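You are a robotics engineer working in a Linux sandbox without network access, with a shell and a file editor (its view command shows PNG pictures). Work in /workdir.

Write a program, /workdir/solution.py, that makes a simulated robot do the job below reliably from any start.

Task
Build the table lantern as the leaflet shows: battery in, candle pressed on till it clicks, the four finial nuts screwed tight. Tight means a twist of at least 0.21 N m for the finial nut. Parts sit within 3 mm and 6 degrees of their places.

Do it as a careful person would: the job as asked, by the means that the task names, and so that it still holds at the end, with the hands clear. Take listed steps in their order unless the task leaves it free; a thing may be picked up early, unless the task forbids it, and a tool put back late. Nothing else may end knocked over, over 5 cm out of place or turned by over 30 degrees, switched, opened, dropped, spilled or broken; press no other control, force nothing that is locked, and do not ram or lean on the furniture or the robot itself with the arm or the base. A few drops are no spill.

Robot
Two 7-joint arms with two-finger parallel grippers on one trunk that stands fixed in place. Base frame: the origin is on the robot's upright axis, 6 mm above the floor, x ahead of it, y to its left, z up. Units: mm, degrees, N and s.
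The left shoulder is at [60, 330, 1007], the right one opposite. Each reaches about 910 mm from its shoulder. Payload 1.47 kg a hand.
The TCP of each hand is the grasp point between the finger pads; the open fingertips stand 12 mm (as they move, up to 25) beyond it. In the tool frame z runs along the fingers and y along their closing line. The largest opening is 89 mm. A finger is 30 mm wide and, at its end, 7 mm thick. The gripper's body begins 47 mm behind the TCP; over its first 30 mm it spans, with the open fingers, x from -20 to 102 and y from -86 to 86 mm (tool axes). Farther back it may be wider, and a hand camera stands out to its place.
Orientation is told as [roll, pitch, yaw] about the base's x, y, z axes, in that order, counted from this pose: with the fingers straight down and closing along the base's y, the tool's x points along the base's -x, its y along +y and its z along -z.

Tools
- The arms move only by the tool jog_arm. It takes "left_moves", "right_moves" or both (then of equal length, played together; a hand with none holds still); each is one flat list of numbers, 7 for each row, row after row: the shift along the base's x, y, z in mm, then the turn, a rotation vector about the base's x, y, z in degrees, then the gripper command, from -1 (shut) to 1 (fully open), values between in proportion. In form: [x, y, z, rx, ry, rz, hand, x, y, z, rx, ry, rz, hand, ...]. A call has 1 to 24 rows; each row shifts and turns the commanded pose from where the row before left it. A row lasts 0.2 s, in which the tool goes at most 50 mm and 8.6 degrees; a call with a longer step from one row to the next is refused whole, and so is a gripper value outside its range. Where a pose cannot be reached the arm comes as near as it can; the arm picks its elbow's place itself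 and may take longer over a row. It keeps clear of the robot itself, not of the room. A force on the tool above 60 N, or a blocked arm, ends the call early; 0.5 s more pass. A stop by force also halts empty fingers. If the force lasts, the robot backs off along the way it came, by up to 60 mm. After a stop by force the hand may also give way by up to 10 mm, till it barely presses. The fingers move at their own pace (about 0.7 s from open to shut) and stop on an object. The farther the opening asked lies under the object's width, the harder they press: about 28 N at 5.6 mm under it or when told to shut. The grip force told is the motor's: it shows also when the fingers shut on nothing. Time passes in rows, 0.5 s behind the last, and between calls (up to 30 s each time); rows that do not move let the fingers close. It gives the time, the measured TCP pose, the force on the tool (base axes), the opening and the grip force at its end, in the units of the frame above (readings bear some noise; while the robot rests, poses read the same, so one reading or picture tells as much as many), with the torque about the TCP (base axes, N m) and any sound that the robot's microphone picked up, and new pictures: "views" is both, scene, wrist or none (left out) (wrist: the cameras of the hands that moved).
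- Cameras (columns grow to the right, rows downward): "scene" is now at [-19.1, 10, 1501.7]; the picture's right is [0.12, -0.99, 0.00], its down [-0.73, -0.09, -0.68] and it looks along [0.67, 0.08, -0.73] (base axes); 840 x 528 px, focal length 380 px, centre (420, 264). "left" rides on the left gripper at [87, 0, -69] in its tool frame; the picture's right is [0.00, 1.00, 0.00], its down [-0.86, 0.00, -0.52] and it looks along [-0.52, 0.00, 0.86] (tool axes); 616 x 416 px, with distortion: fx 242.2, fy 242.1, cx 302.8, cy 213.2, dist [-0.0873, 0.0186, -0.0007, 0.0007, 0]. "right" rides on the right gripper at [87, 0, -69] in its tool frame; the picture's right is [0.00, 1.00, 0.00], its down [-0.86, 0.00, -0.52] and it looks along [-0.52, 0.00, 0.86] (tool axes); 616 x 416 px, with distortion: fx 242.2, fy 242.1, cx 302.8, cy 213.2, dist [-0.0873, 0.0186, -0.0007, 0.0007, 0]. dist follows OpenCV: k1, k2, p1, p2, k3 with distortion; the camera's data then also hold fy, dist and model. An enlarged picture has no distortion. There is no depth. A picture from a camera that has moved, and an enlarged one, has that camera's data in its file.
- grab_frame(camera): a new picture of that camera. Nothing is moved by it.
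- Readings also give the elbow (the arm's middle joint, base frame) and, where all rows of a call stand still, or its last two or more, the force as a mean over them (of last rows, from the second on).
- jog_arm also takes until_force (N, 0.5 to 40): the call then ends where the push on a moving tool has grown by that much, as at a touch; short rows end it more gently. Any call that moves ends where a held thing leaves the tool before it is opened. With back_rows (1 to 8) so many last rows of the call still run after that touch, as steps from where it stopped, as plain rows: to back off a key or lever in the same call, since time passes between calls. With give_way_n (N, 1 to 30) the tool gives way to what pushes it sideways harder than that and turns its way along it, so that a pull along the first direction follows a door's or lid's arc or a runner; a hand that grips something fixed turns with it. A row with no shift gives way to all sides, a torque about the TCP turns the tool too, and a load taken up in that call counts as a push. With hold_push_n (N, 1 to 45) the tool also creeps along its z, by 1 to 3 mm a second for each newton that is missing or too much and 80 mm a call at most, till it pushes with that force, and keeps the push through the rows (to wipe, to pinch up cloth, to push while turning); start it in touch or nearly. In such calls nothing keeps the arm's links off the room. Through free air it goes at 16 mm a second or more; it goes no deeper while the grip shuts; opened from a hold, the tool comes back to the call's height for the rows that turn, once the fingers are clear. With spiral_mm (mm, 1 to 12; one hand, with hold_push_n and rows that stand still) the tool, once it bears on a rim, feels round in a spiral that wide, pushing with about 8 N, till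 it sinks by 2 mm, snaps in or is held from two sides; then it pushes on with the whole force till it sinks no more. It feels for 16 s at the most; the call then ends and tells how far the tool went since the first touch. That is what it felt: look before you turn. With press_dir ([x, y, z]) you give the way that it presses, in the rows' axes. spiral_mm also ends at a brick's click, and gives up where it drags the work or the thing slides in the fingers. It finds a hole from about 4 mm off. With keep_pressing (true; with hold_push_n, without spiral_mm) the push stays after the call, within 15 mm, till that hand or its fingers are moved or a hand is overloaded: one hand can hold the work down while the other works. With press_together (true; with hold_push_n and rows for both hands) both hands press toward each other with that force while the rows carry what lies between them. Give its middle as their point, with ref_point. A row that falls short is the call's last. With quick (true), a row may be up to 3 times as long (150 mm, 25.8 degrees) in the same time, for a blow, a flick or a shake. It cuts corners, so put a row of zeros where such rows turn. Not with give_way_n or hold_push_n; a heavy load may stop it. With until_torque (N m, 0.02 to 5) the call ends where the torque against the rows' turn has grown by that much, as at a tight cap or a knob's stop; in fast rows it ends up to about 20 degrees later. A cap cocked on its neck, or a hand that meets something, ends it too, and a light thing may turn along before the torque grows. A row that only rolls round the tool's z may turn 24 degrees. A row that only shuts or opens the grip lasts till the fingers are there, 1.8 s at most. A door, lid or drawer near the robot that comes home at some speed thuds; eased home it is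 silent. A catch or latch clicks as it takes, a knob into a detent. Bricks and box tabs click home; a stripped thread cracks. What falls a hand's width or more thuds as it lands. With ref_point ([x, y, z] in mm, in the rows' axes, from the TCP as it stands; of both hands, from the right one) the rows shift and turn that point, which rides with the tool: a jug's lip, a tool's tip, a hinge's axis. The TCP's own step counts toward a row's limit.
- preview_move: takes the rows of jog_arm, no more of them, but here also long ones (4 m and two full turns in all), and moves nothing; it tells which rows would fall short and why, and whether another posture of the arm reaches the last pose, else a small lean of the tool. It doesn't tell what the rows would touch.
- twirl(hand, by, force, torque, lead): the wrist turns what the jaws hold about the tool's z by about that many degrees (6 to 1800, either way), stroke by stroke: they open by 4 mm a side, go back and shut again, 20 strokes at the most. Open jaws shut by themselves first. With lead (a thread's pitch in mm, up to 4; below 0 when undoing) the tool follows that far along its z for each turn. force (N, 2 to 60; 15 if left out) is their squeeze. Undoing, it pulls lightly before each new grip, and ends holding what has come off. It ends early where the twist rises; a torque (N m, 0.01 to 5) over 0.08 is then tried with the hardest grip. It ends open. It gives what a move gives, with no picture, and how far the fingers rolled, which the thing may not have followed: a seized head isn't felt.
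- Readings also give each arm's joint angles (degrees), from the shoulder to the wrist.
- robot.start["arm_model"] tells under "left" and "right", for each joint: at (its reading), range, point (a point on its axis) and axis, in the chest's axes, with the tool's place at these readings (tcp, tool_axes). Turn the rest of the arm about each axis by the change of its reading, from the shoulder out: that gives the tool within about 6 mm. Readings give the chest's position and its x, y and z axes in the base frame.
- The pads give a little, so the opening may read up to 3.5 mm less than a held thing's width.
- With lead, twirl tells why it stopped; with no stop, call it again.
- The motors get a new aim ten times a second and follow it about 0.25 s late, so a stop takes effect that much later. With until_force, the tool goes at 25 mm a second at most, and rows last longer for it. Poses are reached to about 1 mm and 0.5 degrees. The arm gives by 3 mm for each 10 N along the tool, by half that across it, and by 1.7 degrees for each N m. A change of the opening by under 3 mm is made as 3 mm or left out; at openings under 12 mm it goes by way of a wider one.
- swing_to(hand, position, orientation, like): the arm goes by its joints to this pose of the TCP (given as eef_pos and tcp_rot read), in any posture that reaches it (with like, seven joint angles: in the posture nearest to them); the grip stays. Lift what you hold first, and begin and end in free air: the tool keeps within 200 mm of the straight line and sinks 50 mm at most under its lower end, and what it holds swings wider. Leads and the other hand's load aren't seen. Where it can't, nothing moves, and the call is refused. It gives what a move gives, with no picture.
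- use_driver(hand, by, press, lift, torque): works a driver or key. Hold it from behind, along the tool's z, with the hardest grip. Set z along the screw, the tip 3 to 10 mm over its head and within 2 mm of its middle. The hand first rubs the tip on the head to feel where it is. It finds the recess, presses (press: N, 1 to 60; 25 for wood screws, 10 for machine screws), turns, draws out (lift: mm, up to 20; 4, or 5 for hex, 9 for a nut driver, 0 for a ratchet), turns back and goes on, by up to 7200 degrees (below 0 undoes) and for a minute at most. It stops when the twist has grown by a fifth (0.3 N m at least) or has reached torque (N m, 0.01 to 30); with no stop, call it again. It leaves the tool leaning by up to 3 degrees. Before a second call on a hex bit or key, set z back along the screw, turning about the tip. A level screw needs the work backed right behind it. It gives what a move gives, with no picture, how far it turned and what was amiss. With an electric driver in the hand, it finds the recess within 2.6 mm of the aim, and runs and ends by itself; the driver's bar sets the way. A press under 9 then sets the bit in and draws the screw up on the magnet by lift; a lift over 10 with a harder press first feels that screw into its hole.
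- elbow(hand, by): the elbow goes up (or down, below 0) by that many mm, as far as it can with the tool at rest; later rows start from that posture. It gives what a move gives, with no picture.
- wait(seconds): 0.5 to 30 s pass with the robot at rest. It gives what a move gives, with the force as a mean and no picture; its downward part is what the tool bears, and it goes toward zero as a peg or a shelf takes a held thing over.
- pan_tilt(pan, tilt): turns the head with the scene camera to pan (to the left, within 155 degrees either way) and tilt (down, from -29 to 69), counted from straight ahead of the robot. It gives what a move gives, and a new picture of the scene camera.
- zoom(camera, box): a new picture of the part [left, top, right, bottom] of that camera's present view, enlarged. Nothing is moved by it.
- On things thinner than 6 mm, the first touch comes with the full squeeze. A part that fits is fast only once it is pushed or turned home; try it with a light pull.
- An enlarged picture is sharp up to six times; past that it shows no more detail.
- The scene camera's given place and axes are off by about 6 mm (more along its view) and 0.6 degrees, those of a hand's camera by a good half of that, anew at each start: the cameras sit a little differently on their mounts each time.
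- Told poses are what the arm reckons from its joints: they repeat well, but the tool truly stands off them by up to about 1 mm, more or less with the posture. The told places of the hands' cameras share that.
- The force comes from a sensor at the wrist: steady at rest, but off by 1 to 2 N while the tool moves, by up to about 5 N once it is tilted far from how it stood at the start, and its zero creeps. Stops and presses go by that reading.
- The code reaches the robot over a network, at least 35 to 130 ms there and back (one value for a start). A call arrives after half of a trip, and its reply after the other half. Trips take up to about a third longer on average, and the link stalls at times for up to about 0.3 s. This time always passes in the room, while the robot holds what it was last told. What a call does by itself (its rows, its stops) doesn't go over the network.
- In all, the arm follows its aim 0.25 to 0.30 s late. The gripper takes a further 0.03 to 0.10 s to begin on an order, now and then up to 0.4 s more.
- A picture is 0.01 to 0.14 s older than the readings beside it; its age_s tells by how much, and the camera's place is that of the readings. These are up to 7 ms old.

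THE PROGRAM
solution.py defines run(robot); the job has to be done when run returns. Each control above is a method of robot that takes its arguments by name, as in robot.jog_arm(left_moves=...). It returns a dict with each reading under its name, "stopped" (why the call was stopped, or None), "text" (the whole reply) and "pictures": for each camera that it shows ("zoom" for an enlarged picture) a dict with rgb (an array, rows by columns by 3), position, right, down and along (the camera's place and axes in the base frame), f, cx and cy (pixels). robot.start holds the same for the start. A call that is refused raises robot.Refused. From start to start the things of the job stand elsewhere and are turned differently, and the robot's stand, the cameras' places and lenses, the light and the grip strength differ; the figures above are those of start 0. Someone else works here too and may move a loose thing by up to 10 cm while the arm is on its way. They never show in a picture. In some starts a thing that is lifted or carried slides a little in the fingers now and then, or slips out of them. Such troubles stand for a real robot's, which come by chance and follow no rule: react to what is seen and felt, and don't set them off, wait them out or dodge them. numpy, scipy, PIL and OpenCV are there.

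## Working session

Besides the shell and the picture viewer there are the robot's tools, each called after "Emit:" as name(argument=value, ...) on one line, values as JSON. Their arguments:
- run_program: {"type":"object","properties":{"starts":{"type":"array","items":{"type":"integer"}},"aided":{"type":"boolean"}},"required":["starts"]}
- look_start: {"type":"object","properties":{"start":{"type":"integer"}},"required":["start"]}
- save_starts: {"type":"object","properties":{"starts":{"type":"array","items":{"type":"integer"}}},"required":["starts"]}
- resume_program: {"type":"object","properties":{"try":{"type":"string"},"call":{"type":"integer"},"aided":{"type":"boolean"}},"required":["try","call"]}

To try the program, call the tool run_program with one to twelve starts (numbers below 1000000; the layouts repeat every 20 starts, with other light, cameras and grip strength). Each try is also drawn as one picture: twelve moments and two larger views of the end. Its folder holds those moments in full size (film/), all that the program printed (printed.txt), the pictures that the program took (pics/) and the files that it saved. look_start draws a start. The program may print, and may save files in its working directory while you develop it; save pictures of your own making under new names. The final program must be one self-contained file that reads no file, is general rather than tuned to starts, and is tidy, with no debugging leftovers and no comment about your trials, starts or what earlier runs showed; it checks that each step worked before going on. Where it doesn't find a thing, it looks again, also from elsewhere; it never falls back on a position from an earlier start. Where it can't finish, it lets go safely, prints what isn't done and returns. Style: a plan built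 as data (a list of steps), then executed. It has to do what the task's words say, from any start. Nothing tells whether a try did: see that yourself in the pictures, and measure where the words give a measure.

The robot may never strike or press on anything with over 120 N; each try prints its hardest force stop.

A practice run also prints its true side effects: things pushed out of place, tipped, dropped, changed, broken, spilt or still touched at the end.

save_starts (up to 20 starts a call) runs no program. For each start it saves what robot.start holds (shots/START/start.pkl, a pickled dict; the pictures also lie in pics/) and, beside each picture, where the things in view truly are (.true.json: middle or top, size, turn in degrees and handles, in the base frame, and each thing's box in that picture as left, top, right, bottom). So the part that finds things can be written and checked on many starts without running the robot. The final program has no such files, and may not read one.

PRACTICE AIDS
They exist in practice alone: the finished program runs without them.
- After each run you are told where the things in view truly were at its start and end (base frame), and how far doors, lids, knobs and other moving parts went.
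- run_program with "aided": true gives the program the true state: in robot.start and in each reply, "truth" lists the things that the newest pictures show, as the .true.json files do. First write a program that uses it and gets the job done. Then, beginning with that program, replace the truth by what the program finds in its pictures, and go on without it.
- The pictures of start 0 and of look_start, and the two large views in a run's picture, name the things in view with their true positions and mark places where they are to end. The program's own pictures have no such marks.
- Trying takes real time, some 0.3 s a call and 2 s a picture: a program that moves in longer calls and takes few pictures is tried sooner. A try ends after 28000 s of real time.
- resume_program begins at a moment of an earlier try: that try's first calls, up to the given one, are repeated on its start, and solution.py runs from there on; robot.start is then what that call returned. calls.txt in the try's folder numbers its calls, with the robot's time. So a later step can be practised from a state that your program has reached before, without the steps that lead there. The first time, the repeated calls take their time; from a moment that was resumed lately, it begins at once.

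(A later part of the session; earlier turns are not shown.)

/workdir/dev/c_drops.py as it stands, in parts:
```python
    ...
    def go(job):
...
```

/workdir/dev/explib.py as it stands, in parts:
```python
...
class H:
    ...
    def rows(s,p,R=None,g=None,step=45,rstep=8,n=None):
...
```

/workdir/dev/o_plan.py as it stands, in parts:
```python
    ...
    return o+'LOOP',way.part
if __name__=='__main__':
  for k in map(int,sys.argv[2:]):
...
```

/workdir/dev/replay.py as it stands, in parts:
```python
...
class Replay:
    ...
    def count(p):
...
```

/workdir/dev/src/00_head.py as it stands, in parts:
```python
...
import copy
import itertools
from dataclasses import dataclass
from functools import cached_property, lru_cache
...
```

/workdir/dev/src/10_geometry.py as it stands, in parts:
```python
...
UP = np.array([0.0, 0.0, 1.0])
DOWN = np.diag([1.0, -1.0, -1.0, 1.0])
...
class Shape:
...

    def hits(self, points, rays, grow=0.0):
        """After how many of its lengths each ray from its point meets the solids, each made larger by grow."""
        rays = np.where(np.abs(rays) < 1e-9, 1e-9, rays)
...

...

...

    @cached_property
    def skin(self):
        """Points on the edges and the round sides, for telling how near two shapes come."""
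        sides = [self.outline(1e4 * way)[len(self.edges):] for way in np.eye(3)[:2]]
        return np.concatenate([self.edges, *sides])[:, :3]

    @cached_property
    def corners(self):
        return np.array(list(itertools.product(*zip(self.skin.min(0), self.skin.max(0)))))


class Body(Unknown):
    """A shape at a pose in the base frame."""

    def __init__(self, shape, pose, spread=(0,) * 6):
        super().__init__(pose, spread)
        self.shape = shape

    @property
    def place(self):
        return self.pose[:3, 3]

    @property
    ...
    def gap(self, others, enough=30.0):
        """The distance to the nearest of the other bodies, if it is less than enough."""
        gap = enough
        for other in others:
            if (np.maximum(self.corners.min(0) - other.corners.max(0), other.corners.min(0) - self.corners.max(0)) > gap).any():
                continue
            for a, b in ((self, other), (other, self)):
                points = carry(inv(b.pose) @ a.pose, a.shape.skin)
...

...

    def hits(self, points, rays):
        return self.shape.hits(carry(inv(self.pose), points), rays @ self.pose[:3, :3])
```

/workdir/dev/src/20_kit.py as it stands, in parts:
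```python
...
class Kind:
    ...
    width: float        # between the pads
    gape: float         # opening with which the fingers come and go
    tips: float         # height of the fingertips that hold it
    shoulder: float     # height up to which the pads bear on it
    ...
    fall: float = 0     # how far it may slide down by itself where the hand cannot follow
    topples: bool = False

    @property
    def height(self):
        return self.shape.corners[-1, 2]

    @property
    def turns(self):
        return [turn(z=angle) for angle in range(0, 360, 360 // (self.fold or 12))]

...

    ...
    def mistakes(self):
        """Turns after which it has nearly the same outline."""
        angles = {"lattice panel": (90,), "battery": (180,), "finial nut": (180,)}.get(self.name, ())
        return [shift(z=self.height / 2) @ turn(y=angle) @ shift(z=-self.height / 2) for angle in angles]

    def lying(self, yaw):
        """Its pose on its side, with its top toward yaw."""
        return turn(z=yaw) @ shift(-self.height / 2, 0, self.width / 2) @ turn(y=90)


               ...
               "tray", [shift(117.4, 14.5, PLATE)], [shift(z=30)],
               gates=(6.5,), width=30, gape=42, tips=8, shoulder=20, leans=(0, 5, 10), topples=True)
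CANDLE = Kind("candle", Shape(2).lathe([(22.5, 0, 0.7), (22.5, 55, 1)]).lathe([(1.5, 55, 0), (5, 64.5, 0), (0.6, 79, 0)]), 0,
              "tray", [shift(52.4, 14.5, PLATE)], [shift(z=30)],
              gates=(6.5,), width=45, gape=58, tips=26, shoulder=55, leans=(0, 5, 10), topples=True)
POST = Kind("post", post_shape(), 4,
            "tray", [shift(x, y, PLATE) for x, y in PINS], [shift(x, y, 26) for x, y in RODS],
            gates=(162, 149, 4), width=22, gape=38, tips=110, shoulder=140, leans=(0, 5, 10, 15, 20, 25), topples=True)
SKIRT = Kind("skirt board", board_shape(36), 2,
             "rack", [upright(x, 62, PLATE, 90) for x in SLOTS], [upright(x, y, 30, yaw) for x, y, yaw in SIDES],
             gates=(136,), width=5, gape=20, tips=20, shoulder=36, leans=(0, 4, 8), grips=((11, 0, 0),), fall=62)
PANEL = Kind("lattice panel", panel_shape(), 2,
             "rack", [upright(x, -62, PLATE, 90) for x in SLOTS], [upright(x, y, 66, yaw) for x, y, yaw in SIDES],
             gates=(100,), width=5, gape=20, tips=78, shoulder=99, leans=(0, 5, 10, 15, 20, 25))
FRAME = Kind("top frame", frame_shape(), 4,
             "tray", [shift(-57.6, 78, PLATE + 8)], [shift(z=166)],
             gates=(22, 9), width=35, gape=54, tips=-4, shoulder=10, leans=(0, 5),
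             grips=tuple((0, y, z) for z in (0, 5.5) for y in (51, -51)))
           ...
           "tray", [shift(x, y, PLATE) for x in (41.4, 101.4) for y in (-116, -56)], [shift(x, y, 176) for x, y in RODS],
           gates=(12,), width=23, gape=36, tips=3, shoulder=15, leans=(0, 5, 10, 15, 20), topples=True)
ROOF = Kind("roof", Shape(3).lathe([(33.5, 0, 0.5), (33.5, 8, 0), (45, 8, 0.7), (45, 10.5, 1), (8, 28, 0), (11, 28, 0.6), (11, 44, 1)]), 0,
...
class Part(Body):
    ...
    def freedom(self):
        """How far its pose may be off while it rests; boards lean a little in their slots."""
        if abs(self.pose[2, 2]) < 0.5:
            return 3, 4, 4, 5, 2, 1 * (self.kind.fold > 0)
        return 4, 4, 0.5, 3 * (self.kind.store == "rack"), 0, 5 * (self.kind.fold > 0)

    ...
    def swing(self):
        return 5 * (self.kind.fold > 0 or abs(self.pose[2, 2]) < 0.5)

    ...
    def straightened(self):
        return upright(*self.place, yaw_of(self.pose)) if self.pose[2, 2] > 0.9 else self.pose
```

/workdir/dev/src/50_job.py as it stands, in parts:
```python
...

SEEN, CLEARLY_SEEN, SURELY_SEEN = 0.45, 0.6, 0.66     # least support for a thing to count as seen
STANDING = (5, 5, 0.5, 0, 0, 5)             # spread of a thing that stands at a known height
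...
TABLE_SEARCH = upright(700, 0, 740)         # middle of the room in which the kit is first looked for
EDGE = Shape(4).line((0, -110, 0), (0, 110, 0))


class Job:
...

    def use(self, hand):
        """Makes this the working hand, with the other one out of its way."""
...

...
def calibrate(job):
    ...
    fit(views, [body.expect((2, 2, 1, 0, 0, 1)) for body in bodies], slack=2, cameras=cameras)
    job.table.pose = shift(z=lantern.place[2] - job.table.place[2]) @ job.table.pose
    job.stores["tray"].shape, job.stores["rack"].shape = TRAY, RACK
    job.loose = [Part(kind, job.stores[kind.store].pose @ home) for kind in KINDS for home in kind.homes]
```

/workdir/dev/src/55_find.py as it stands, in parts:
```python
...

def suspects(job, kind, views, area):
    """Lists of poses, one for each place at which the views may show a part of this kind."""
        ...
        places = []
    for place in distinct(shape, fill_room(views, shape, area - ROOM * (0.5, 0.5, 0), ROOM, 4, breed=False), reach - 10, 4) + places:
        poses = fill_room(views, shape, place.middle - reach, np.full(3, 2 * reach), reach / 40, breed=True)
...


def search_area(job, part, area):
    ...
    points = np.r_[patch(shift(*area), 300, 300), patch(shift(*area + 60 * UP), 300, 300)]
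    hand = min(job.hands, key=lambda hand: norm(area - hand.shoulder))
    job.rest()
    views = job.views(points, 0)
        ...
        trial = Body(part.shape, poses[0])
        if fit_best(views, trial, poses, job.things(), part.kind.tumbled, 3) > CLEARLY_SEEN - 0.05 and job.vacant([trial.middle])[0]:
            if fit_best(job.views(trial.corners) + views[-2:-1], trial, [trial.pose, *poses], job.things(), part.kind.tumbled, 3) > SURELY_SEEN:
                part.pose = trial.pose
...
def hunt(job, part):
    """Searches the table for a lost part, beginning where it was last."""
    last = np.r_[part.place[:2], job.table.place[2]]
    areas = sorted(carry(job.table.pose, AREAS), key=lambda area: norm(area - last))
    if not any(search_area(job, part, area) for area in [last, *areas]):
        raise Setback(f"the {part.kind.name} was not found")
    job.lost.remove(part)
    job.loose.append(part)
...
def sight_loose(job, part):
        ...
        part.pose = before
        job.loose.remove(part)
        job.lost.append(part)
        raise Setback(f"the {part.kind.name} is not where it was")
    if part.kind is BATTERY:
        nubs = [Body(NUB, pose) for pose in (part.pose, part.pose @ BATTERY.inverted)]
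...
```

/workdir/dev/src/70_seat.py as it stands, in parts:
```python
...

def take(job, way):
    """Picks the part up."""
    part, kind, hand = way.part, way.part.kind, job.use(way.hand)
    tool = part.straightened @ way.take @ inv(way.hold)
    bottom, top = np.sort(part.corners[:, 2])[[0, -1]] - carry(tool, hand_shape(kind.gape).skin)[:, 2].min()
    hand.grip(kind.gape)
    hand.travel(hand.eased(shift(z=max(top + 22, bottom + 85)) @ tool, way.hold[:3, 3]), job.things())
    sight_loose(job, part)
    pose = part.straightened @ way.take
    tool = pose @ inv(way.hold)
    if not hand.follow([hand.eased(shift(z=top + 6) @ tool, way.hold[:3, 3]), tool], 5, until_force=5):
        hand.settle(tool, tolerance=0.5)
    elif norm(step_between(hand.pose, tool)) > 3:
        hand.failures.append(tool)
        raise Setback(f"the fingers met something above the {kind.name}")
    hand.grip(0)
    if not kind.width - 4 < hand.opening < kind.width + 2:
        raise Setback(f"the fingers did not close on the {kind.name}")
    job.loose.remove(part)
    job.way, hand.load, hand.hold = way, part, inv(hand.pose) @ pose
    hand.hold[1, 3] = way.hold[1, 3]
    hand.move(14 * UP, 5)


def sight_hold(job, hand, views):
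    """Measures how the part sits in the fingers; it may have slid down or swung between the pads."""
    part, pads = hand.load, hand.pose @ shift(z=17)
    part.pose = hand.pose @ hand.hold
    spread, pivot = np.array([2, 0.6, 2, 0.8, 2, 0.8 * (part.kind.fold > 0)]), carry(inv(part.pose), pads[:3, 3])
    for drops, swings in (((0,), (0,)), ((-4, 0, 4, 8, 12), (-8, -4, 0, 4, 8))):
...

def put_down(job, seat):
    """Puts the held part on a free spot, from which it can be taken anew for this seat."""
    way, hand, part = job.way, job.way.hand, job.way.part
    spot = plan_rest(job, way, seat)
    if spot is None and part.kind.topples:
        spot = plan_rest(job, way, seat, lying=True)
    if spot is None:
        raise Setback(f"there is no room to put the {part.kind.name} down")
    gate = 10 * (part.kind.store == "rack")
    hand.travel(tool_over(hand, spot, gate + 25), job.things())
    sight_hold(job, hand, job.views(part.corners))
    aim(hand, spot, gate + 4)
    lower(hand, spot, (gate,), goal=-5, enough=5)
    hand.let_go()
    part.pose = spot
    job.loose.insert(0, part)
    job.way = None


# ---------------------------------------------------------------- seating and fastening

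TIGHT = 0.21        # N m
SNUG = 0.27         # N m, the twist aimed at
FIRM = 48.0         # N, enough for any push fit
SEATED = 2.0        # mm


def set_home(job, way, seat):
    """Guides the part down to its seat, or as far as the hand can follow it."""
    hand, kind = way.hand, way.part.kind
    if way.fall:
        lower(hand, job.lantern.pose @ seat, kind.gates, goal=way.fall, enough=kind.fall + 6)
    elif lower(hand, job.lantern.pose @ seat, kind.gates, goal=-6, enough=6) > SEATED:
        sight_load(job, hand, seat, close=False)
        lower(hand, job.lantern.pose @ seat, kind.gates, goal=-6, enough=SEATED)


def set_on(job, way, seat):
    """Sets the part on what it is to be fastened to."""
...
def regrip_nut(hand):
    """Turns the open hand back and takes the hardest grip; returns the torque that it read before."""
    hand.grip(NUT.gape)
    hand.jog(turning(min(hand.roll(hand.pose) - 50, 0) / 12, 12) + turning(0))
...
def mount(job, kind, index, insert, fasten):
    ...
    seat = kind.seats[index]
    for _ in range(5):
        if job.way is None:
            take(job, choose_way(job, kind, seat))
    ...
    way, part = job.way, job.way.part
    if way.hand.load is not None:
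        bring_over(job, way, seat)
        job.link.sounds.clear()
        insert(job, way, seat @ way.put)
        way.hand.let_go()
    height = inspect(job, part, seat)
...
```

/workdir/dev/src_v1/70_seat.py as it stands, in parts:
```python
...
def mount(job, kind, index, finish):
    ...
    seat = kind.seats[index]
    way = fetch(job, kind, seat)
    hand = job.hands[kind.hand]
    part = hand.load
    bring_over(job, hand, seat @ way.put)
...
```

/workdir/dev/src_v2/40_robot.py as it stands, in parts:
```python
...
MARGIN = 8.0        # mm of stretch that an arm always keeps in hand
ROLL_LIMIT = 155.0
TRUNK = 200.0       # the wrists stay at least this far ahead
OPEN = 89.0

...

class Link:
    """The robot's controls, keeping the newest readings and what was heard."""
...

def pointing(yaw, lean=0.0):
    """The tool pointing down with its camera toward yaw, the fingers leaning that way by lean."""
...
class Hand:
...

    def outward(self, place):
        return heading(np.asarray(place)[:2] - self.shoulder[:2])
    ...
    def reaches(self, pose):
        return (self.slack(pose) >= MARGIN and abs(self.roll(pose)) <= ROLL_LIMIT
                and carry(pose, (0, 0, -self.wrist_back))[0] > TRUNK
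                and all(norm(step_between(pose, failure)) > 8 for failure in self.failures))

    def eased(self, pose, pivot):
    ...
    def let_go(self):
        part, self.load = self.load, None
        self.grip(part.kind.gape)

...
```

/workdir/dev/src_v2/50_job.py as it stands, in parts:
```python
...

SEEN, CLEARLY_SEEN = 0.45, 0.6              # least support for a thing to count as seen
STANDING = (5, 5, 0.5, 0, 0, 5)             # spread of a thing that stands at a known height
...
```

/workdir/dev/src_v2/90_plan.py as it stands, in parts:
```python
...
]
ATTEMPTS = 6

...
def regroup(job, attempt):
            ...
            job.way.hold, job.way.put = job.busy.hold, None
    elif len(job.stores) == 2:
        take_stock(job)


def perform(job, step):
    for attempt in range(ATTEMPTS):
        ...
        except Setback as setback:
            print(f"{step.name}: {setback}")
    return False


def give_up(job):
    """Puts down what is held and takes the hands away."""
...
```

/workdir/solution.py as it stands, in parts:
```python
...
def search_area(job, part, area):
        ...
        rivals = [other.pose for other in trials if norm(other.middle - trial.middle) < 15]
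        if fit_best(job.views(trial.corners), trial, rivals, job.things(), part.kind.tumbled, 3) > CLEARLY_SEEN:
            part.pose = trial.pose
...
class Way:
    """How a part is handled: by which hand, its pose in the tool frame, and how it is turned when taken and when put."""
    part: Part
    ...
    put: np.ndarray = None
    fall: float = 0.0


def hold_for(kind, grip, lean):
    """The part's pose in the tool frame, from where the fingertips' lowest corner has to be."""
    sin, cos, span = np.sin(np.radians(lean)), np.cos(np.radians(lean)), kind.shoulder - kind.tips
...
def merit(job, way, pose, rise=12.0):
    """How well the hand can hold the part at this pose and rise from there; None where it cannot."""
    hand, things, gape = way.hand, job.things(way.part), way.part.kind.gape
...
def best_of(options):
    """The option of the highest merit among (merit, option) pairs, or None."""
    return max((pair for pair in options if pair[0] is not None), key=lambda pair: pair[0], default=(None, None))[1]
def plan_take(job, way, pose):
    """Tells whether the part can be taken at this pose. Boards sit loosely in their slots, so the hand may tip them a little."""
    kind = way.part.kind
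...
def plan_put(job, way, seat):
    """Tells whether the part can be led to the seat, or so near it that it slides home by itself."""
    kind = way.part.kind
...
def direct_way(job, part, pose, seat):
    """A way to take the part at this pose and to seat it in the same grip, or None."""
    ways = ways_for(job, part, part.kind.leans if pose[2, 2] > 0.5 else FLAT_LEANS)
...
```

```bash
cd /workdir/dev && export OMP_NUM_THREADS=1 OPENBLAS_NUM_THREADS=1; python3 o_plan.py 500 0 2 4 7 11 14 > /tmp/plan_before.txt; cat > src/60_take.py <<'E'
# ---------------------------------------------------------------- choosing a grip

BRINK = 14.0        # a board that lies over the table's edge keeps its middle this far inside


@dataclass
class Way:
    """How a part is handled: by which hand, its pose in the tool frame, and how it is turned when taken and when put."""
    part: Part
    hand: Hand
    hold: np.ndarray
    take: np.ndarray = None
    put: np.ndarray = None
    fall: float = 0.0

    @property
    def width(self):
        return self.part.kind.width_along(self.hold[1, :3])

    @property
    def gape(self):
        return self.width + self.part.kind.play


def hold_for(kind, grip, lean):
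    """The part's pose in the tool frame, from where the fingertips' lowest corner has to be."""
    sin, cos, span = np.sin(np.radians(lean)), np.cos(np.radians(lean)), kind.shoulder - kind.tips
    corner = max((span / 2 - 16 * sin) * sin / cos - 16 * cos, -0.22 * span * cos / max(sin, 1e-6)), 0, kind.tips
    return inv(shift(*grip) @ shift(*corner) @ pointing(0, lean) @ shift(16, 0, -fingertips(kind.width)))


def usual_ways(job, part, leans):
    return [Way(part, hand, hold_for(part.kind, grip, lean))
            for hand in job.hands_for(part.place) for grip in part.kind.grips for lean in leans]


def makeshift_ways(job, part, pose):
    """Ways to take a part that lies anyhow: from every side, as deep as the things around it allow. The best come first."""
    kind, options = part.kind, []
    things = [thing for thing in job.things(part) if Body(kind.shape, pose).gap([thing], 50) < 50]
    for take, (facing, spots, bite), lean in itertools.product(kind.symmetries, kind.faces, range(0, 360, 15)):
        frame, width = facing @ turn(y=lean), kind.width_along(facing[:3, 1])
        tool = pose @ take @ frame
        if tilt_of(tool @ DOWN) > TILT_LIMIT:
            continue
        xs, _, zs = carry(inv(frame), spots).T
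        sides = np.linspace(xs.min() - 8, xs.max() + 8, 9)
        covered = np.abs(xs - sides[:, None]) < 14.5
        firsts = np.where(covered, zs, np.inf).min(1)
        ys = np.linspace(width / 2 + 2.5, (width + kind.play) / 2 + 7, 4)
        starts = [(side + x, y, first - 25) for side, first in zip(sides, firsts) for x in range(-16, 17, 4) for y in (*ys, *-ys)]
        starts, rays = carry(tool, starts), np.tile(tool[:3, 2], (len(starts), 1))
        rooms = np.min([thing.hits(starts, rays, 1.4) for thing in things], axis=0).reshape(len(sides), -1).min(1) - 25
        for side, under, first, room in zip(sides, covered, firsts, rooms):
            tips = min(first + min(room, 20), zs[under].max() + 8)
            held = under & (zs < tips - bite)
            span = np.hypot(np.ptp(xs[held]), np.ptp(zs[held])) if held.any() else 0
            if span >= 6:
                ease = min(span, 20) + 2 * min(tips - first, 10) - (tilt_of(tool @ DOWN) / 18) ** 2 - (tilt_of(frame @ DOWN) / 35) ** 2
                options.append((ease, take, inv(frame @ shift(side, 0, tips - fingertips(width)))))
    options.sort(key=lambda option: -option[0])
    return [Way(part, hand, hold, take) for _, take, hold in options for hand in job.hands_for(pose[:3, 3])]


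def approach(tool):
    """From where the hand comes to this pose: a finger that has to get under a part comes along its own axis."""
    return tool @ shift(z=-40 * (abs(tool[2, 1]) > 0.15))


def merit(job, way, pose, rise=12.0):
    """How well the hand can hold the part at this pose and rise from there; None where it cannot."""
    hand, things = way.hand, job.things(way.part)
    tool = pose @ inv(way.hold)
    top, near = shift(z=rise) @ tool, approach(tool)
    if not all(map(hand.reaches, (tool, top, near))) or hand.body(tool, way.gape).gap(things, 2) < 1.2:
        return None
    room = hand.body(shift(z=8) @ near, way.gape).gap(things, 10)
    passage = (hand.body(shift(z=height) @ near, way.gape) for height in (0, 30, 70, 120))
    if room < 4 or hand.forearm(tool).gap(things, 5) < 5 or any(body.gap([*things, Body(way.part.shape, pose)], 1) < 1 for body in passage):
        return None
    return 3 * room + min(hand.slack(tool), hand.slack(top), 25) - abs(hand.roll(tool)) / 10


def best_of(options):
    """The option of the highest merit among (merit, option) pairs, or None."""
    return max((pair for pair in options if pair[0] is not None), key=lambda pair: pair[0], default=(None, None))[1]


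def plan_take(job, way, pose):
    """Tells whether the part can be taken at this pose. Boards sit loosely in their slots, so the hand may tip them a little."""
    kind = way.part.kind
    for tips in ((0,), (-3, 3)) if kind.store == "rack" else ((0,),):
        takes = [spin @ turn(x=tip) for spin in kind.symmetries for tip in tips]
        way.take = best_of((merit(job, way, pose @ take), take) for take in takes)
        if way.take is not None:
            return True
    return False


def plan_put(job, way, seat):
    """Tells whether the part can be led to the seat, or so near it that it slides home by itself."""
    kind = way.part.kind
    for fall in np.arange(0, kind.fall + 1, 5):
        lowest, rise = job.lantern.pose @ seat @ shift(z=fall), kind.gates[0] + 6 - fall
        put = best_of((merit(job, way, lowest @ spin, rise), spin) for spin in kind.turns)
        if put is not None:
            way.put, way.fall = put, fall + 3 * (fall > 0)
            return True
    return False


def direct_way(job, part, pose, seat):
    """A way to take the part at this pose and to seat it in the same grip, or None."""
    ways = usual_ways(job, part, part.kind.leans)
    return next((way for way in ways if plan_take(job, way, pose) and plan_put(job, way, seat)), None)


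def any_ways(job, part, pose):
    """All ways in which the part can be taken at this pose."""
    yield from (way for way in usual_ways(job, part, (0, 10, 20, 30, 45)) if plan_take(job, way, pose))
    yield from (way for way in makeshift_ways(job, part, pose) if merit(job, way, pose @ way.take) is not None)


def free_spots(job, part, standing):
    """Poses in easy reach at which the part would stand or lie freely, the nearest first.

    Boards stand in the rack, or lie over the table's edge, where their faces can be gripped."""
    kind, things, table = part.kind, job.things(part), job.table.pose
    spots = [job.stores[kind.store].pose @ home for home in kind.homes if standing]
    if kind.store == "rack":
        spots += [table @ shift(BRINK, y) @ kind.lying(yaw) for y in range(-540, 541, 60) for yaw in (45, 135) if not standing]
    else:
        restings = [np.eye(4)] if standing else [kind.lying(yaw) for yaw in range(0, 360, 90) if kind.topples]
        for x, y, resting in itertools.product(range(30, 260, 20), range(-300, 401, 20), restings):
            spot = table @ shift(x, y)
            floors = floor_under(things, patch(spot, *np.ptp(carry(resting, kind.shape.corners)[:, :2], axis=0) + 20))
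            if np.ptp(floors) < 1 and abs(floors[0] - spot[2, 3]) < PLATE + 2 and x > 0.7 * kind.height:
                spots.append(shift(z=floors[0] - spot[2, 3]) @ spot @ resting)
    free = []
    for spot in sorted(spots, key=lambda spot: norm(spot[:3, 3] - part.place)):
        if (max(hand.slack(shift(*spot[:3, 3] + 40 * UP) @ DOWN) for hand in job.hands) > 3 * MARGIN
                and all(norm(step_between(spot, other)) > 35 for other in free)
                and Body(kind.shape, shift(z=7 if kind.store == "tray" else 17) @ spot).gap(things, 7) > 6):
            free.append(spot)
    return free


def plan_rest(job, way, spots, seat):
    """The first of the spots at which the part can be put down and taken anew for its seat, and its pose as it is let go.

    Squat parts may be let go leaning, since they right themselves. Spots that lead nowhere are struck from the list."""
    part, kind = way.part, way.part.kind
    leans = (0, 25, -25) if kind in (BATTERY, NUT) and spots and tilt_of(spots[0]) < 1 and tilt_of(way.hold @ DOWN) > 50 else (0,)
    fingers = way.hand.body(inv(way.hold), way.gape)
    fingers = carry(fingers.pose, fingers.shape.skin[fingers.shape.skin[:, 2] > -20])
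    for lean, spot in itertools.product(leans, spots[:]):
        poses = [spot @ spin @ shift(z=kind.width / 2 * np.sin(np.radians(abs(lean)))) @ turn(y=lean) for spin in kind.turns]
        floor = Body(kind.shape, spot).corners[:, 2].min()
        pose = best_of((merit(job, way, pose), pose) for pose in poses if (fingers @ pose[2, :3]).min() + pose[2, 3] > floor + 1)
        if pose is not None:
            if seat is None or direct_way(job, part, spot, seat) or tilt_of(spot) > 1 and relay_way(job, part, spot, seat, (True,)):
                return spot, pose
            spots[:] = [other for other in spots if other is not spot]
    return None


def relay_way(job, part, pose, seat, stances=(True, False)):
    """A way to take the part at this pose and to put it down, standing or else lying, where it can be gripped better."""
    for standing in stances:
        spots = free_spots(job, part, standing)
        for way in any_ways(job, part, pose):
            if plan_rest(job, way, spots, seat):
                return way
    return None


def choose_way(job, parts, seat):
    ways = (plan(job, part, part.straightened, seat) for plan in (direct_way, relay_way) for part in parts)
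    return next(filter(None, ways), None)
E
cat > src/65_push.py <<'E'
# ---------------------------------------------------------------- pushing a part to where it can be gripped

STRIDE = 5.0


class Relief:
    """The heights of the things on the table, as seen from above."""
    CORNER, CELL, CELLS = np.array([300.0, -760.0]), 2.0, (340, 760)

    def __init__(self, things):
        self.heights = np.zeros(self.CELLS, np.float32)
        for index in range(self.CELLS[0]):
            cells = np.c_[np.full(self.CELLS[1], index), np.arange(self.CELLS[1])]
            starts, rays = np.c_[self.CORNER + self.CELL * cells, np.full(len(cells), 2000)], np.tile(-UP, (len(cells), 1))
            self.heights[index] = 2000 - np.min([thing.hits(starts, rays) for thing in things], axis=0, initial=2000)
        self.swollen = cv2.dilate(self.heights, np.ones((3, 3)))

    def lift(self, points, wary=False):
        """How far the points have to be raised to rest on the things; wary keeps them clear of steps."""
        cells = np.clip(np.round((points[:, :2] - self.CORNER) / self.CELL), 0, np.subtract(self.CELLS, 1)).astype(int)
        return ((self.swollen if wary else self.heights)[cells[:, 0], cells[:, 1]] - points[:, 2]).max()


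def underside(body, pitch, inset=0):
    """Points of the body as seen from below, without the outermost inset rows."""
    low, high = body.corners.min(0) - pitch, body.corners.max(0) + pitch
    xs, ys = np.mgrid[low[0]:high[0]:pitch, low[1]:high[1]:pitch]
    zs = body.hits(np.c_[xs.ravel(), ys.ravel(), 0 * xs.ravel()], np.tile(UP, (xs.size, 1))).reshape(xs.shape)
    return np.dstack([xs, ys, zs])[cv2.erode(np.isfinite(zs).astype(np.uint8), np.ones((2 * inset + 1,) * 2)) > 0]


@dataclass
class Push:
    """A hand that stands behind a part: its fingertips are at height 0 and have to stay under the brim."""
    hand: Hand
    opening: float
    tool: np.ndarray
    toward: np.ndarray
    brim: float
    below: np.ndarray
    toll: float


def pushes(job, part):
    """How the fingers may stand behind the part, for pushes along and across the large thing nearest to it."""
    skin = carry(part.pose, part.shape.skin)
    square = yaw_of(min([job.lantern, *job.stores.values()], key=lambda thing: thing.gaps([part.middle])[0]).pose)
    stances = ((0, 44), (180, 44), (90, 0), (-90, 0), (0, 0), (180, 0))
    for hand, angle, (rank, (roll, opening)), lean in itertools.product(job.hands, range(0, 360, 45), enumerate(stances), (0, 15, 35)):
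        frame = upright(*part.middle[:2], 0, square + angle)
        tool = turn(*carry(turn(z=hand.outward(part.middle)), (0, -lean, 0))) @ pointing(square + angle + roll)
        fingers = carry(tool, hand_shape(opening).skin)
        tips = fingers[hand_shape(opening).skin[:, 2] > fingertips(opening) - 10] @ frame[:3, :3]
        xs, ys, zs = carry(inv(frame), skin).T
        ahead = np.abs(ys) < np.ptp(tips[:, 1]) / 2
        if not ahead.any() or np.ptp(ys) < opening + 25 * (opening > 0):
            continue
        place = carry(frame, (xs[ahead].min() - 4 - tips[:, 0].max(), -tips[:, 1].mean(), -fingers[:, 2].min()))
        tool, brim = shift(*place) @ tool, zs[ahead & (xs < xs[ahead].min() + 6)].max() - 2.5
        if (abs(hand.roll(tool)) < ROLL_LIMIT and not (opening and abs(tool[2, 1]) > 0.03)
                and hand.body(shift(z=brim) @ tool, opening).gap([part], 1) == 1):
            below = np.r_[underside(hand.body(tool, opening), 5), (fingers + place)[fingers[:, 2] + place[2] < 45]]
            yield Push(hand, opening, tool, frame[:3, 0], brim, below, 40 + lean + 8 * (rank // 2))


def strokes(job, part, relief, push, offset):
    """For the part moved by offset: how far this push can take it, and at which height of the fingertips."""
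    inside = carry(inv(job.table.pose), part.middle + offset)[0]
    brink = BRINK if part.kind.store == "rack" else min(inside, 70)
    level, low, high = relief.lift(part.below + offset), 0, np.inf
    for length in np.arange(0, 91, STRIDE):
        moved = offset + length * push.toward
        before, level = level, relief.lift(part.below + moved)
        low, high = max(low, relief.lift(push.below + moved, wary=True) + 1.5), min(high, push.brim + level)
        if (level > before + 1.5 or low > high or carry(inv(job.table.pose), part.middle + moved)[0] < brink
                or not push.hand.reaches(shift(*moved + low * UP) @ push.tool)):
            return
        yield length, max(low, high - 8)


def plan_push(job, part):
    """The first push, with its length and height, on the shortest way to a place where the part can be gripped."""
    relief, choices, order = Relief(job.things(part)), list(pushes(job, part)), itertools.count()
    part.below = underside(part, 2, inset=1)
    queue, visited = [(0, next(order), 0, np.zeros(3), None)], set()
    while queue and len(visited) < 400 and len(part.below):
        _, _, cost, offset, first = heapq.heappop(queue)
        inside, along, _ = carry(inv(job.table.pose), part.middle + offset)
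        if (inside // 10, along // 20) in visited:
            continue
        visited.add((inside // 10, along // 20))
        if first and (part.kind is not PANEL or inside < BRINK + 10):
            if any(any_ways(job, part, shift(*offset + relief.lift(part.below + offset) * UP) @ part.pose)):
                log("push to", offset, cost, len(visited))
                return first
        for push in choices:
            possible = list(strokes(job, part, relief, push, offset))[1:]
            for length, height in possible[5::6] + possible[-1:]:
                total, moved = cost + push.toll + length, offset + length * push.toward
                rest = 1.5 * carry(inv(job.table.pose), part.middle + moved)[0] * (part.kind is PANEL)
                heapq.heappush(queue, (total + rest, next(order), total, moved, first or (push, length, height)))
    raise Setback(f"the {part.kind.name} lies where it cannot be gripped")


def shove(job, part):
    """Pushes the part a little way with the fingertips, which first feel for what is under them, and finds it again."""
    push, length, height = plan_push(job, part)
    hand, tool = job.use(push.hand), shift(z=height) @ push.tool
    log("shove", hand.side, push.opening, to_vector(tool), push.toward, length, height - job.table.place[2])
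    hand.grip(push.opening)
    hand.travel(hand.eased(shift(z=part.corners[:, 2].max() + 25 - height) @ tool, (0, 0, 25)), job.things())
    if hand.follow([shift(z=5) @ tool], 4, until_force=5):
        hand.failures.append(tool)
    else:
        if hand.follow([shift(z=-3) @ tool], 1, until_force=3):
            hand.move(2.5 * UP)
        hand.move((length + 4) * push.toward, 5, until_force=10)
        hand.move(4 * UP - 5 * push.toward)
    job.lose(part)
    take_stock(job)
E
python3 - <<'E'
def sub(p,*pairs):
    s=open('src/'+p).read()
    for a,b in pairs:
        assert a in s,(p,a)
        s=s.replace(a,b)
    open('src/'+p,'w').write(s)
sub('00_head.py',("import itertools\n","import heapq\nimport itertools\n"))
sub('10_geometry.py',('''    def hits(self, points, rays):
        return self.shape.hits(carry(inv(self.pose), points), rays @ self.pose[:3, :3])''','''    def hits(self, points, rays, grow=0.0):
        return self.shape.hits(carry(inv(self.pose), points), rays @ self.pose[:3, :3], grow)'''),
('''        gap = enough
        for other in others:
            if (np.maximum(self.corners.min(0) - other.corners.max(0), other.corners.min(0) - self.corners.max(0)) > gap).any():
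                continue
''','''        gap, low, high = enough, self.corners.min(0), self.corners.max(0)
        for other, corners in ((other, other.corners) for other in others if gap > 0):
            if (np.maximum(low - corners.max(0), corners.min(0) - high) > gap).any():
                continue
'''))
sub('20_kit.py',
('''    gape: float         # opening with which the fingers come and go
''','''    play: float         # how much wider the fingers come and go
'''),
("width=30, gape=42","width=30, play=12"),("width=45, gape=58","width=45, play=13"),("width=22, gape=38","width=22, play=16"),
("width=5, gape=20","width=5, play=15"),("width=35, gape=54","width=35, play=19"),("width=23, gape=36","width=23, play=13"),
('''    @property
    def turns(self):
        return [turn(z=angle) for angle in range(0, 360, 360 // (self.fold or 12))]
''','''    @cached_property
    def turns(self):
        return [turn(z=angle) for angle in range(0, 360, 360 // (self.fold or 12))]

    @cached_property
    def symmetries(self):
        """The turns that leave it as it was; all but the round parts are the same upside down."""
        return self.turns + [self.inverted @ spin for spin in self.turns if self.fold]

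    @cached_property
    def faces(self):
        """Where the pads may bear: a frame with its y along the closing line, spots between the pads, the least bite."""
        half = self.shape.corners[-1, 0] * (self.fold > 0)
        xs, zs = np.linspace(-half, half, 1 + int(half / 1.5)), np.linspace(0, self.shoulder, 31)
        faces = [(np.eye(4), np.array([(x, 0, z) for x in xs for z in zs]), 6 if self.store == "rack" else 3)]
        if self.store == "rack" and self.height < 60:
            faces.append((shift(z=self.height / 2) @ turn(x=90), np.array([(x, y, self.height / 2) for x in xs for y in (-2.5, 2.5)]), 1.5))
        return faces if self.topples or self.store == "rack" else []

    def width_along(self, axis):
        return self.width if abs(axis[2]) < 0.5 else self.height
'''),
('''        angles = {"lattice panel": (90,), "battery": (180,), "finial nut": (180,)}.get(self.name, ())
        return [shift(z=self.height / 2) @ turn(y=angle) @ shift(z=-self.height / 2) for angle in angles]
''','''        return [shift(z=self.height / 2) @ turn(*angles) @ shift(z=-self.height / 2) for angles in self.likenesses]
'''),
('''        """Turns after which it has nearly the same outline."""
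''',''),
('''    topples: bool = False
''','''    topples: bool = False
    likenesses: tuple = ()          # turns about its middle after which it has nearly the same outline
'''),
("shoulder=20, leans=(0, 5, 10), topples=True)","shoulder=20, leans=(0, 5, 10), topples=True,\n               likenesses=((0, 180, 0),))"),
("leans=(0, 5, 10, 15, 20, 25), topples=True)","leans=(0, 5, 10, 15, 20, 25), topples=True,\n            likenesses=((0, 0, 22), (0, 0, 45), (0, 0, 68)))"),
("shoulder=99, leans=(0, 5, 10, 15, 20, 25))","shoulder=99, leans=(0, 5, 10, 15, 20, 25), likenesses=((0, 90, 0),))"),
("leans=(0, 5, 10, 15, 20), topples=True)","leans=(0, 5, 10, 15, 20), topples=True,\n           likenesses=((0, 180, 0),))"),
("self.width / 2) @ turn(y=90)\n","self.width / 2) @ turn(y=90) @ turn(z=90)\n"),
('''        if abs(self.pose[2, 2]) < 0.5:
            return 3, 4, 4, 5, 2, 1 * (self.kind.fold > 0)
''','''        if not self.stands:
            return np.multiply(self.kind.tumbled, 0.3)
'''),
('''    @property
    def freedom(self):''','''    @property
    def stands(self):
        return tilt_of(self.pose) < (10 if self.kind.store == "rack" else 4.5)

    @property
    def freedom(self):'''),
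("abs(self.pose[2, 2]) < 0.5)","not self.stands)"),
("if self.pose[2, 2] > 0.9 else self.pose","if self.stands else self.pose"))
sub('40_robot.py',("ROLL_LIMIT = 155.0\n","ROLL_LIMIT = 155.0\nTILT_LIMIT = 100.0\n"),
('''class Link:''','''class Impasse(Exception):
    """The job cannot go on."""


class Link:'''),
('''def pointing(yaw''','''FOREARM = Shape(10).lathe([(55, -50, 1), (55, 300, 1)])


def pointing(yaw'''),
('''    def outward(self, place):''','''    def forearm(self, pose):
        """About where the wrist and the forearm are at this pose of the tool."""
        aside = np.cross(pose[:3, 2], carry(turn(z=self.outward(pose[:3, 3])), (0, 1, 0)))
        wrist = carry(pose, (0, 0, -self.wrist_back)) - self.wrist_aside * aside
        way = self.shoulder - wrist + np.sqrt(max(self.length ** 2 - norm(self.shoulder - wrist) ** 2, 0)) * UP
        return Body(FOREARM, upright(*wrist, heading(way)) @ turn(y=np.degrees(np.arccos(way[2] / norm(way)))))

    def outward(self, place):'''),
('''        return (self.slack(pose) >= MARGIN and abs(self.roll(pose)) <= ROLL_LIMIT
                and carry(pose, (0, 0, -self.wrist_back))[0] > TRUNK
                and all(norm(step_between(pose, failure)) > 8 for failure in self.failures))
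''','''        """Whether the arm can take this pose. The more the tool leans, the less it can roll."""
        tilt = tilt_of(pose @ DOWN)
        if tilt > TILT_LIMIT or self.slack(pose) < MARGIN or carry(pose, (0, 0, -self.wrist_back))[0] < TRUNK:
            return False
        roll, sideways = self.roll(pose), carry(turn(z=-self.outward(pose[:3, 3])), lean_of(pose))[0]
        return (abs(roll) <= ROLL_LIMIT - 1.3 * max(tilt - 30, 0) and abs(roll + sideways) <= ROLL_LIMIT + 10
                and all(norm(step_between(pose, failure)) > 8 for failure in self.failures))
'''),
("self.grip(part.kind.gape)","self.grip(part.kind.width_along(self.hold[1, :3]) + part.kind.play)"))
sub('50_job.py',("SEEN, CLEARLY_SEEN, SURELY_SEEN = 0.45, 0.6, 0.66     #","SEEN, CLEARLY_SEEN = 0.45, 0.6              #"),
('''    def use(self, hand):''','''    def lose(self, part):
        self.loose.remove(part)
        self.lost.append(part)

    def hands_for(self, place):
        return sorted(self.hands, key=lambda hand: norm(place - hand.shoulder))

    def use(self, hand):'''),
('''    job.table.pose = shift(z=lantern.place[2] - job.table.place[2]) @ job.table.pose
''','''    edge = Body(WHOLE_EDGE, shift(z=lantern.place[2] - job.table.place[2]) @ job.table.pose, (4, 0, 0, 0, 0, 0.7))
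    fit([job.look(camera, edge.corners, 15) for camera in job.watchers], [edge], slack=6)
    job.table.pose = edge.pose
'''),
("EDGE = Shape(4).line((0, -110, 0), (0, 110, 0))\n","EDGE, WHOLE_EDGE = (Shape(4).line((0, -half, 0), (0, half, 0)) for half in (110, 400))\n"))
sub('55_find.py',("    hand = min(job.hands, key=lambda hand: norm(area - hand.shoulder))\n","    hand = job.hands_for(area)[0]\n"),
("reach - 10, 4) + places","reach - 10, 6) + places"),("> CLEARLY_SEEN - 0.05 and","> SEEN + 0.03 and"),("> SURELY_SEEN:","> CLEARLY_SEEN:"),
('''def suspects(''','''def bed_down(job, part):
    """Takes the errors of sight out of a fallen part's pose: what is nearly level is level, and it rests on its floor."""
    pose = max((part.pose @ spin for spin in part.kind.symmetries), key=lambda pose: round(pose[2, 2], 1))
    axis = max([*pose[:3, :3].T, *-pose[:3, :3].T], key=lambda axis: axis[2])
    if not part.kind.fold and abs(pose[2, 2]) < 0.997:
        pose = pose @ turn(z=heading(pose[2, :2]))
        axis = pose[:3, 0]
    if norm(axis[:2]) * norm(np.ptp(part.shape.corners, axis=0)) < 3.5:
        pose = shift(*part.middle) @ turn(*np.degrees(np.cross(axis, UP))) @ shift(*-part.middle) @ pose
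    skin = carry(pose, part.shape.skin)
    lifts = floor_under(job.things(part), skin) - skin[:, 2]
    part.pose = shift(z=max(lifts[np.abs(lifts) < 3], default=0)) @ pose


def suspects('''),
('''for area in [last, *areas]):
        raise Setback(f"the {part.kind.name} was not found")
''','''for area in [last, *areas, last]):
        raise Impasse(f"the {part.kind.name} is nowhere to be found")
    bed_down(job, part)
'''),
('''        job.loose.remove(part)
        job.lost.append(part)
        raise Setback(f"the {part.kind.name} is not where it was")
''','''        job.lose(part)
        raise Setback(f"the {part.kind.name} is not where it was")
'''),
("last = np.r_[part.place[:2], job.table.place[2]]","last = np.r_[part.middle[:2], job.table.place[2]]"))
s=open('src/70_seat.py').read()
a=s.index('def take(job'); b=s.index('def sight_hold')
s=s[:a]+'''def take(job, way):
    """Picks the part up."""
    part, kind, hand = way.part, way.part.kind, job.use(way.hand)
    near = approach(part.straightened @ way.take @ inv(way.hold))
    bottom, top = np.sort(part.corners[:, 2])[[0, -1]] - carry(near, hand.body(near, way.gape).shape.skin)[:, 2].min()
    hand.grip(way.gape)
    hand.travel(hand.eased(shift(z=max(top + 22, bottom + 85)) @ near, way.hold[:3, 3]), job.things())
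    sight_loose(job, part)
    pose = part.straightened @ way.take
    tool = pose @ inv(way.hold)
    near = approach(tool)
    if not hand.follow([hand.eased(shift(z=top + 6) @ near, way.hold[:3, 3]), near, *stretch(near, tool)], 5, until_force=5):
        hand.settle(tool, tolerance=0.5)
    arrived = norm(step_between(hand.pose, tool)) < 3
    if arrived:
        hand.grip(0)
    if not way.width - 4 < hand.opening < way.width + 2:
        hand.failures.append(tool)
        hand.grip(way.gape)
        hand.follow([approach(hand.pose)], 10)
        job.lose(part)
        raise Setback(f"the fingers {'did not close on' if arrived else 'met something beside'} the {kind.name}")
    job.loose.remove(part)
    job.way, hand.load, hand.hold = way, part, inv(hand.pose) @ pose
    hand.hold[1, 3] = way.hold[1, 3]
    hand.move(14 * UP, 5)


'''+s[b:]
a=s.index('def put_down'); b=s.index('# ---------------------------------------------------------------- seating and')
s=s[:a]+'''def put_down(job, seat):
    """Puts the held part on a free spot, from which it can be taken anew for this seat."""
    way, hand, part = job.way, job.way.hand, job.way.part
    rest = plan_rest(job, way, free_spots(job, part, True), seat) or plan_rest(job, way, free_spots(job, part, False), seat)
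    if rest is None:
        raise Setback(f"there is no room to put the {part.kind.name} down")
    spot, pose = rest
    gate = 10 * (part.kind.store == "rack")
    hand.travel(tool_over(hand, pose, gate + 25), job.things())
    sight_hold(job, hand, job.views(part.corners))
    aim(hand, pose, gate + 4)
    lower(hand, pose, (gate,), goal=-5, enough=5)
    hand.let_go()
    part.pose = spot
    job.loose.insert(0, part)
    job.way = None


def fetch(job, kind, seat):
    """Gets a part of this kind into a grip in which it can be seated. One that lies by the lantern comes first."""
    for _ in range(24):
        if job.way is None:
            parts = [part for part in job.loose if part.kind is kind]
            parts = [part for part in parts if part.gap([job.lantern]) < 15] or parts
            way = choose_way(job, parts, seat)
            if way is None:
                shove(job, next((part for part in parts if not part.stands), parts[0]))
            else:
                log("way", way.hand.side, to_vector(way.hold), "direct" * (way.put is not None))
                take(job, way)
        elif job.way.put is None:
            put_down(job, seat)
        else:
            return job.way
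    raise Impasse(f"the {kind.name} cannot be gripped for its seat")


'''+s[b:]
a=s.index("    for _ in range(5):\n        if job.way is None"); b=s.index("    if way.hand.load is not None:\n        bring_over")
s=s[:a]+"    way = fetch(job, kind, seat)\n    part = way.part\n"+s[b:]
s=s.replace("NUT.gape","NUT.width + NUT.play")
open('src/70_seat.py','w').write(s)
sub('90_plan.py',('''    elif len(job.stores) == 2:
        take_stock(job)''','''    elif len(job.stores) == 2:
        if job.way and not job.way.placed:
            job.lost.append(job.way.part)
            job.way = None
        take_stock(job)'''),
('''            print(f"{step.name}: {setback}")
    return False''','''            print(f"{step.name}: {setback}")
        except Impasse as impasse:
            print(f"{step.name}: {impasse}")
            break
    return False'''),("ATTEMPTS = 6","ATTEMPTS = 10"))
sub('60_take.py',("    fall: float = 0.0\n","    fall: float = 0.0\n    placed: bool = False\n"))
sub('70_seat.py',("        job.link.sounds.clear()\n","        job.link.sounds.clear()\n        way.placed = True\n"))
s=open('o_plan.py').read()
a=s.index('def tag'); b=s.index("if __name__")
s=s[:a]+'''def tag(way): return way.hand.side[0]+'%d%s%s'%(round(tilt_of(way.hold@DOWN)),'t%d'%round(tilt_of(way.take)) if 1<tilt_of(way.take)<9 else '','f%d'%way.fall if way.fall else '')+('x' if way.width==36 else '')+('' if way.part.stands else '[tilt %.0f roll %.0f]'%(tilt_of(way.part.pose@way.take@inv(way.hold)@DOWN),way.hand.roll(way.part.pose@way.take@inv(way.hold))))
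def route(job,kind,seat,parts=None):
    o=''
    parts=parts or [p for p in job.loose if p.kind is kind]
    for _ in range(12):
        way=choose_way(job,parts,seat)
        if way is None:
            part=parts[0]
            try: push,length,height=plan_push(job,part)
            except Setback: return o+'FAIL',part
            o+='push%s%d(%.0f@%.0f h%.0f t%.0f)'%(push.hand.side[0],push.opening,length,heading(push.toward),height-job.table.place[2],tilt_of(push.tool@DOWN))
            off=length*push.toward; part.pose=shift(*off+Relief(job.things(part)).lift(part.below+off)*UP)@part.pose; continue
        o+=tag(way)
        if way.put is not None: return o,way.part
        s,p=plan_rest(job,way,free_spots(job,way.part,True),seat) or plan_rest(job,way,free_spots(job,way.part,False),seat); t=p@inv(way.hold)
        o+='>(%d,%d%s%s)'%(*s[:2,3],'' if s[2,2]>.5 else ' lying','' if tilt_of(t@DOWN)<31 else ' tilt %.0f roll %.0f'%(tilt_of(t@DOWN),way.hand.roll(t))); way.part.pose=s
    return o+'LOOP',parts[0]
'''+s[b:]
open('o_plan.py','w').write(s)
E
python3 o_plan.py 500 0 2 4 7 11 14 > /tmp/plan_after.txt; diff <(tr ' ' '\n' < /tmp/plan_before.txt) <(tr ' ' '\n' < /tmp/plan_after.txt) | grep '^[<>]' | tr '\n' ' '
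```

```text
< batt:l10>(725,150)l0 > batt:l10>(750,330)l0 < batt:l10>(725,170)l0 > batt:l10>(750,330)l0 
```

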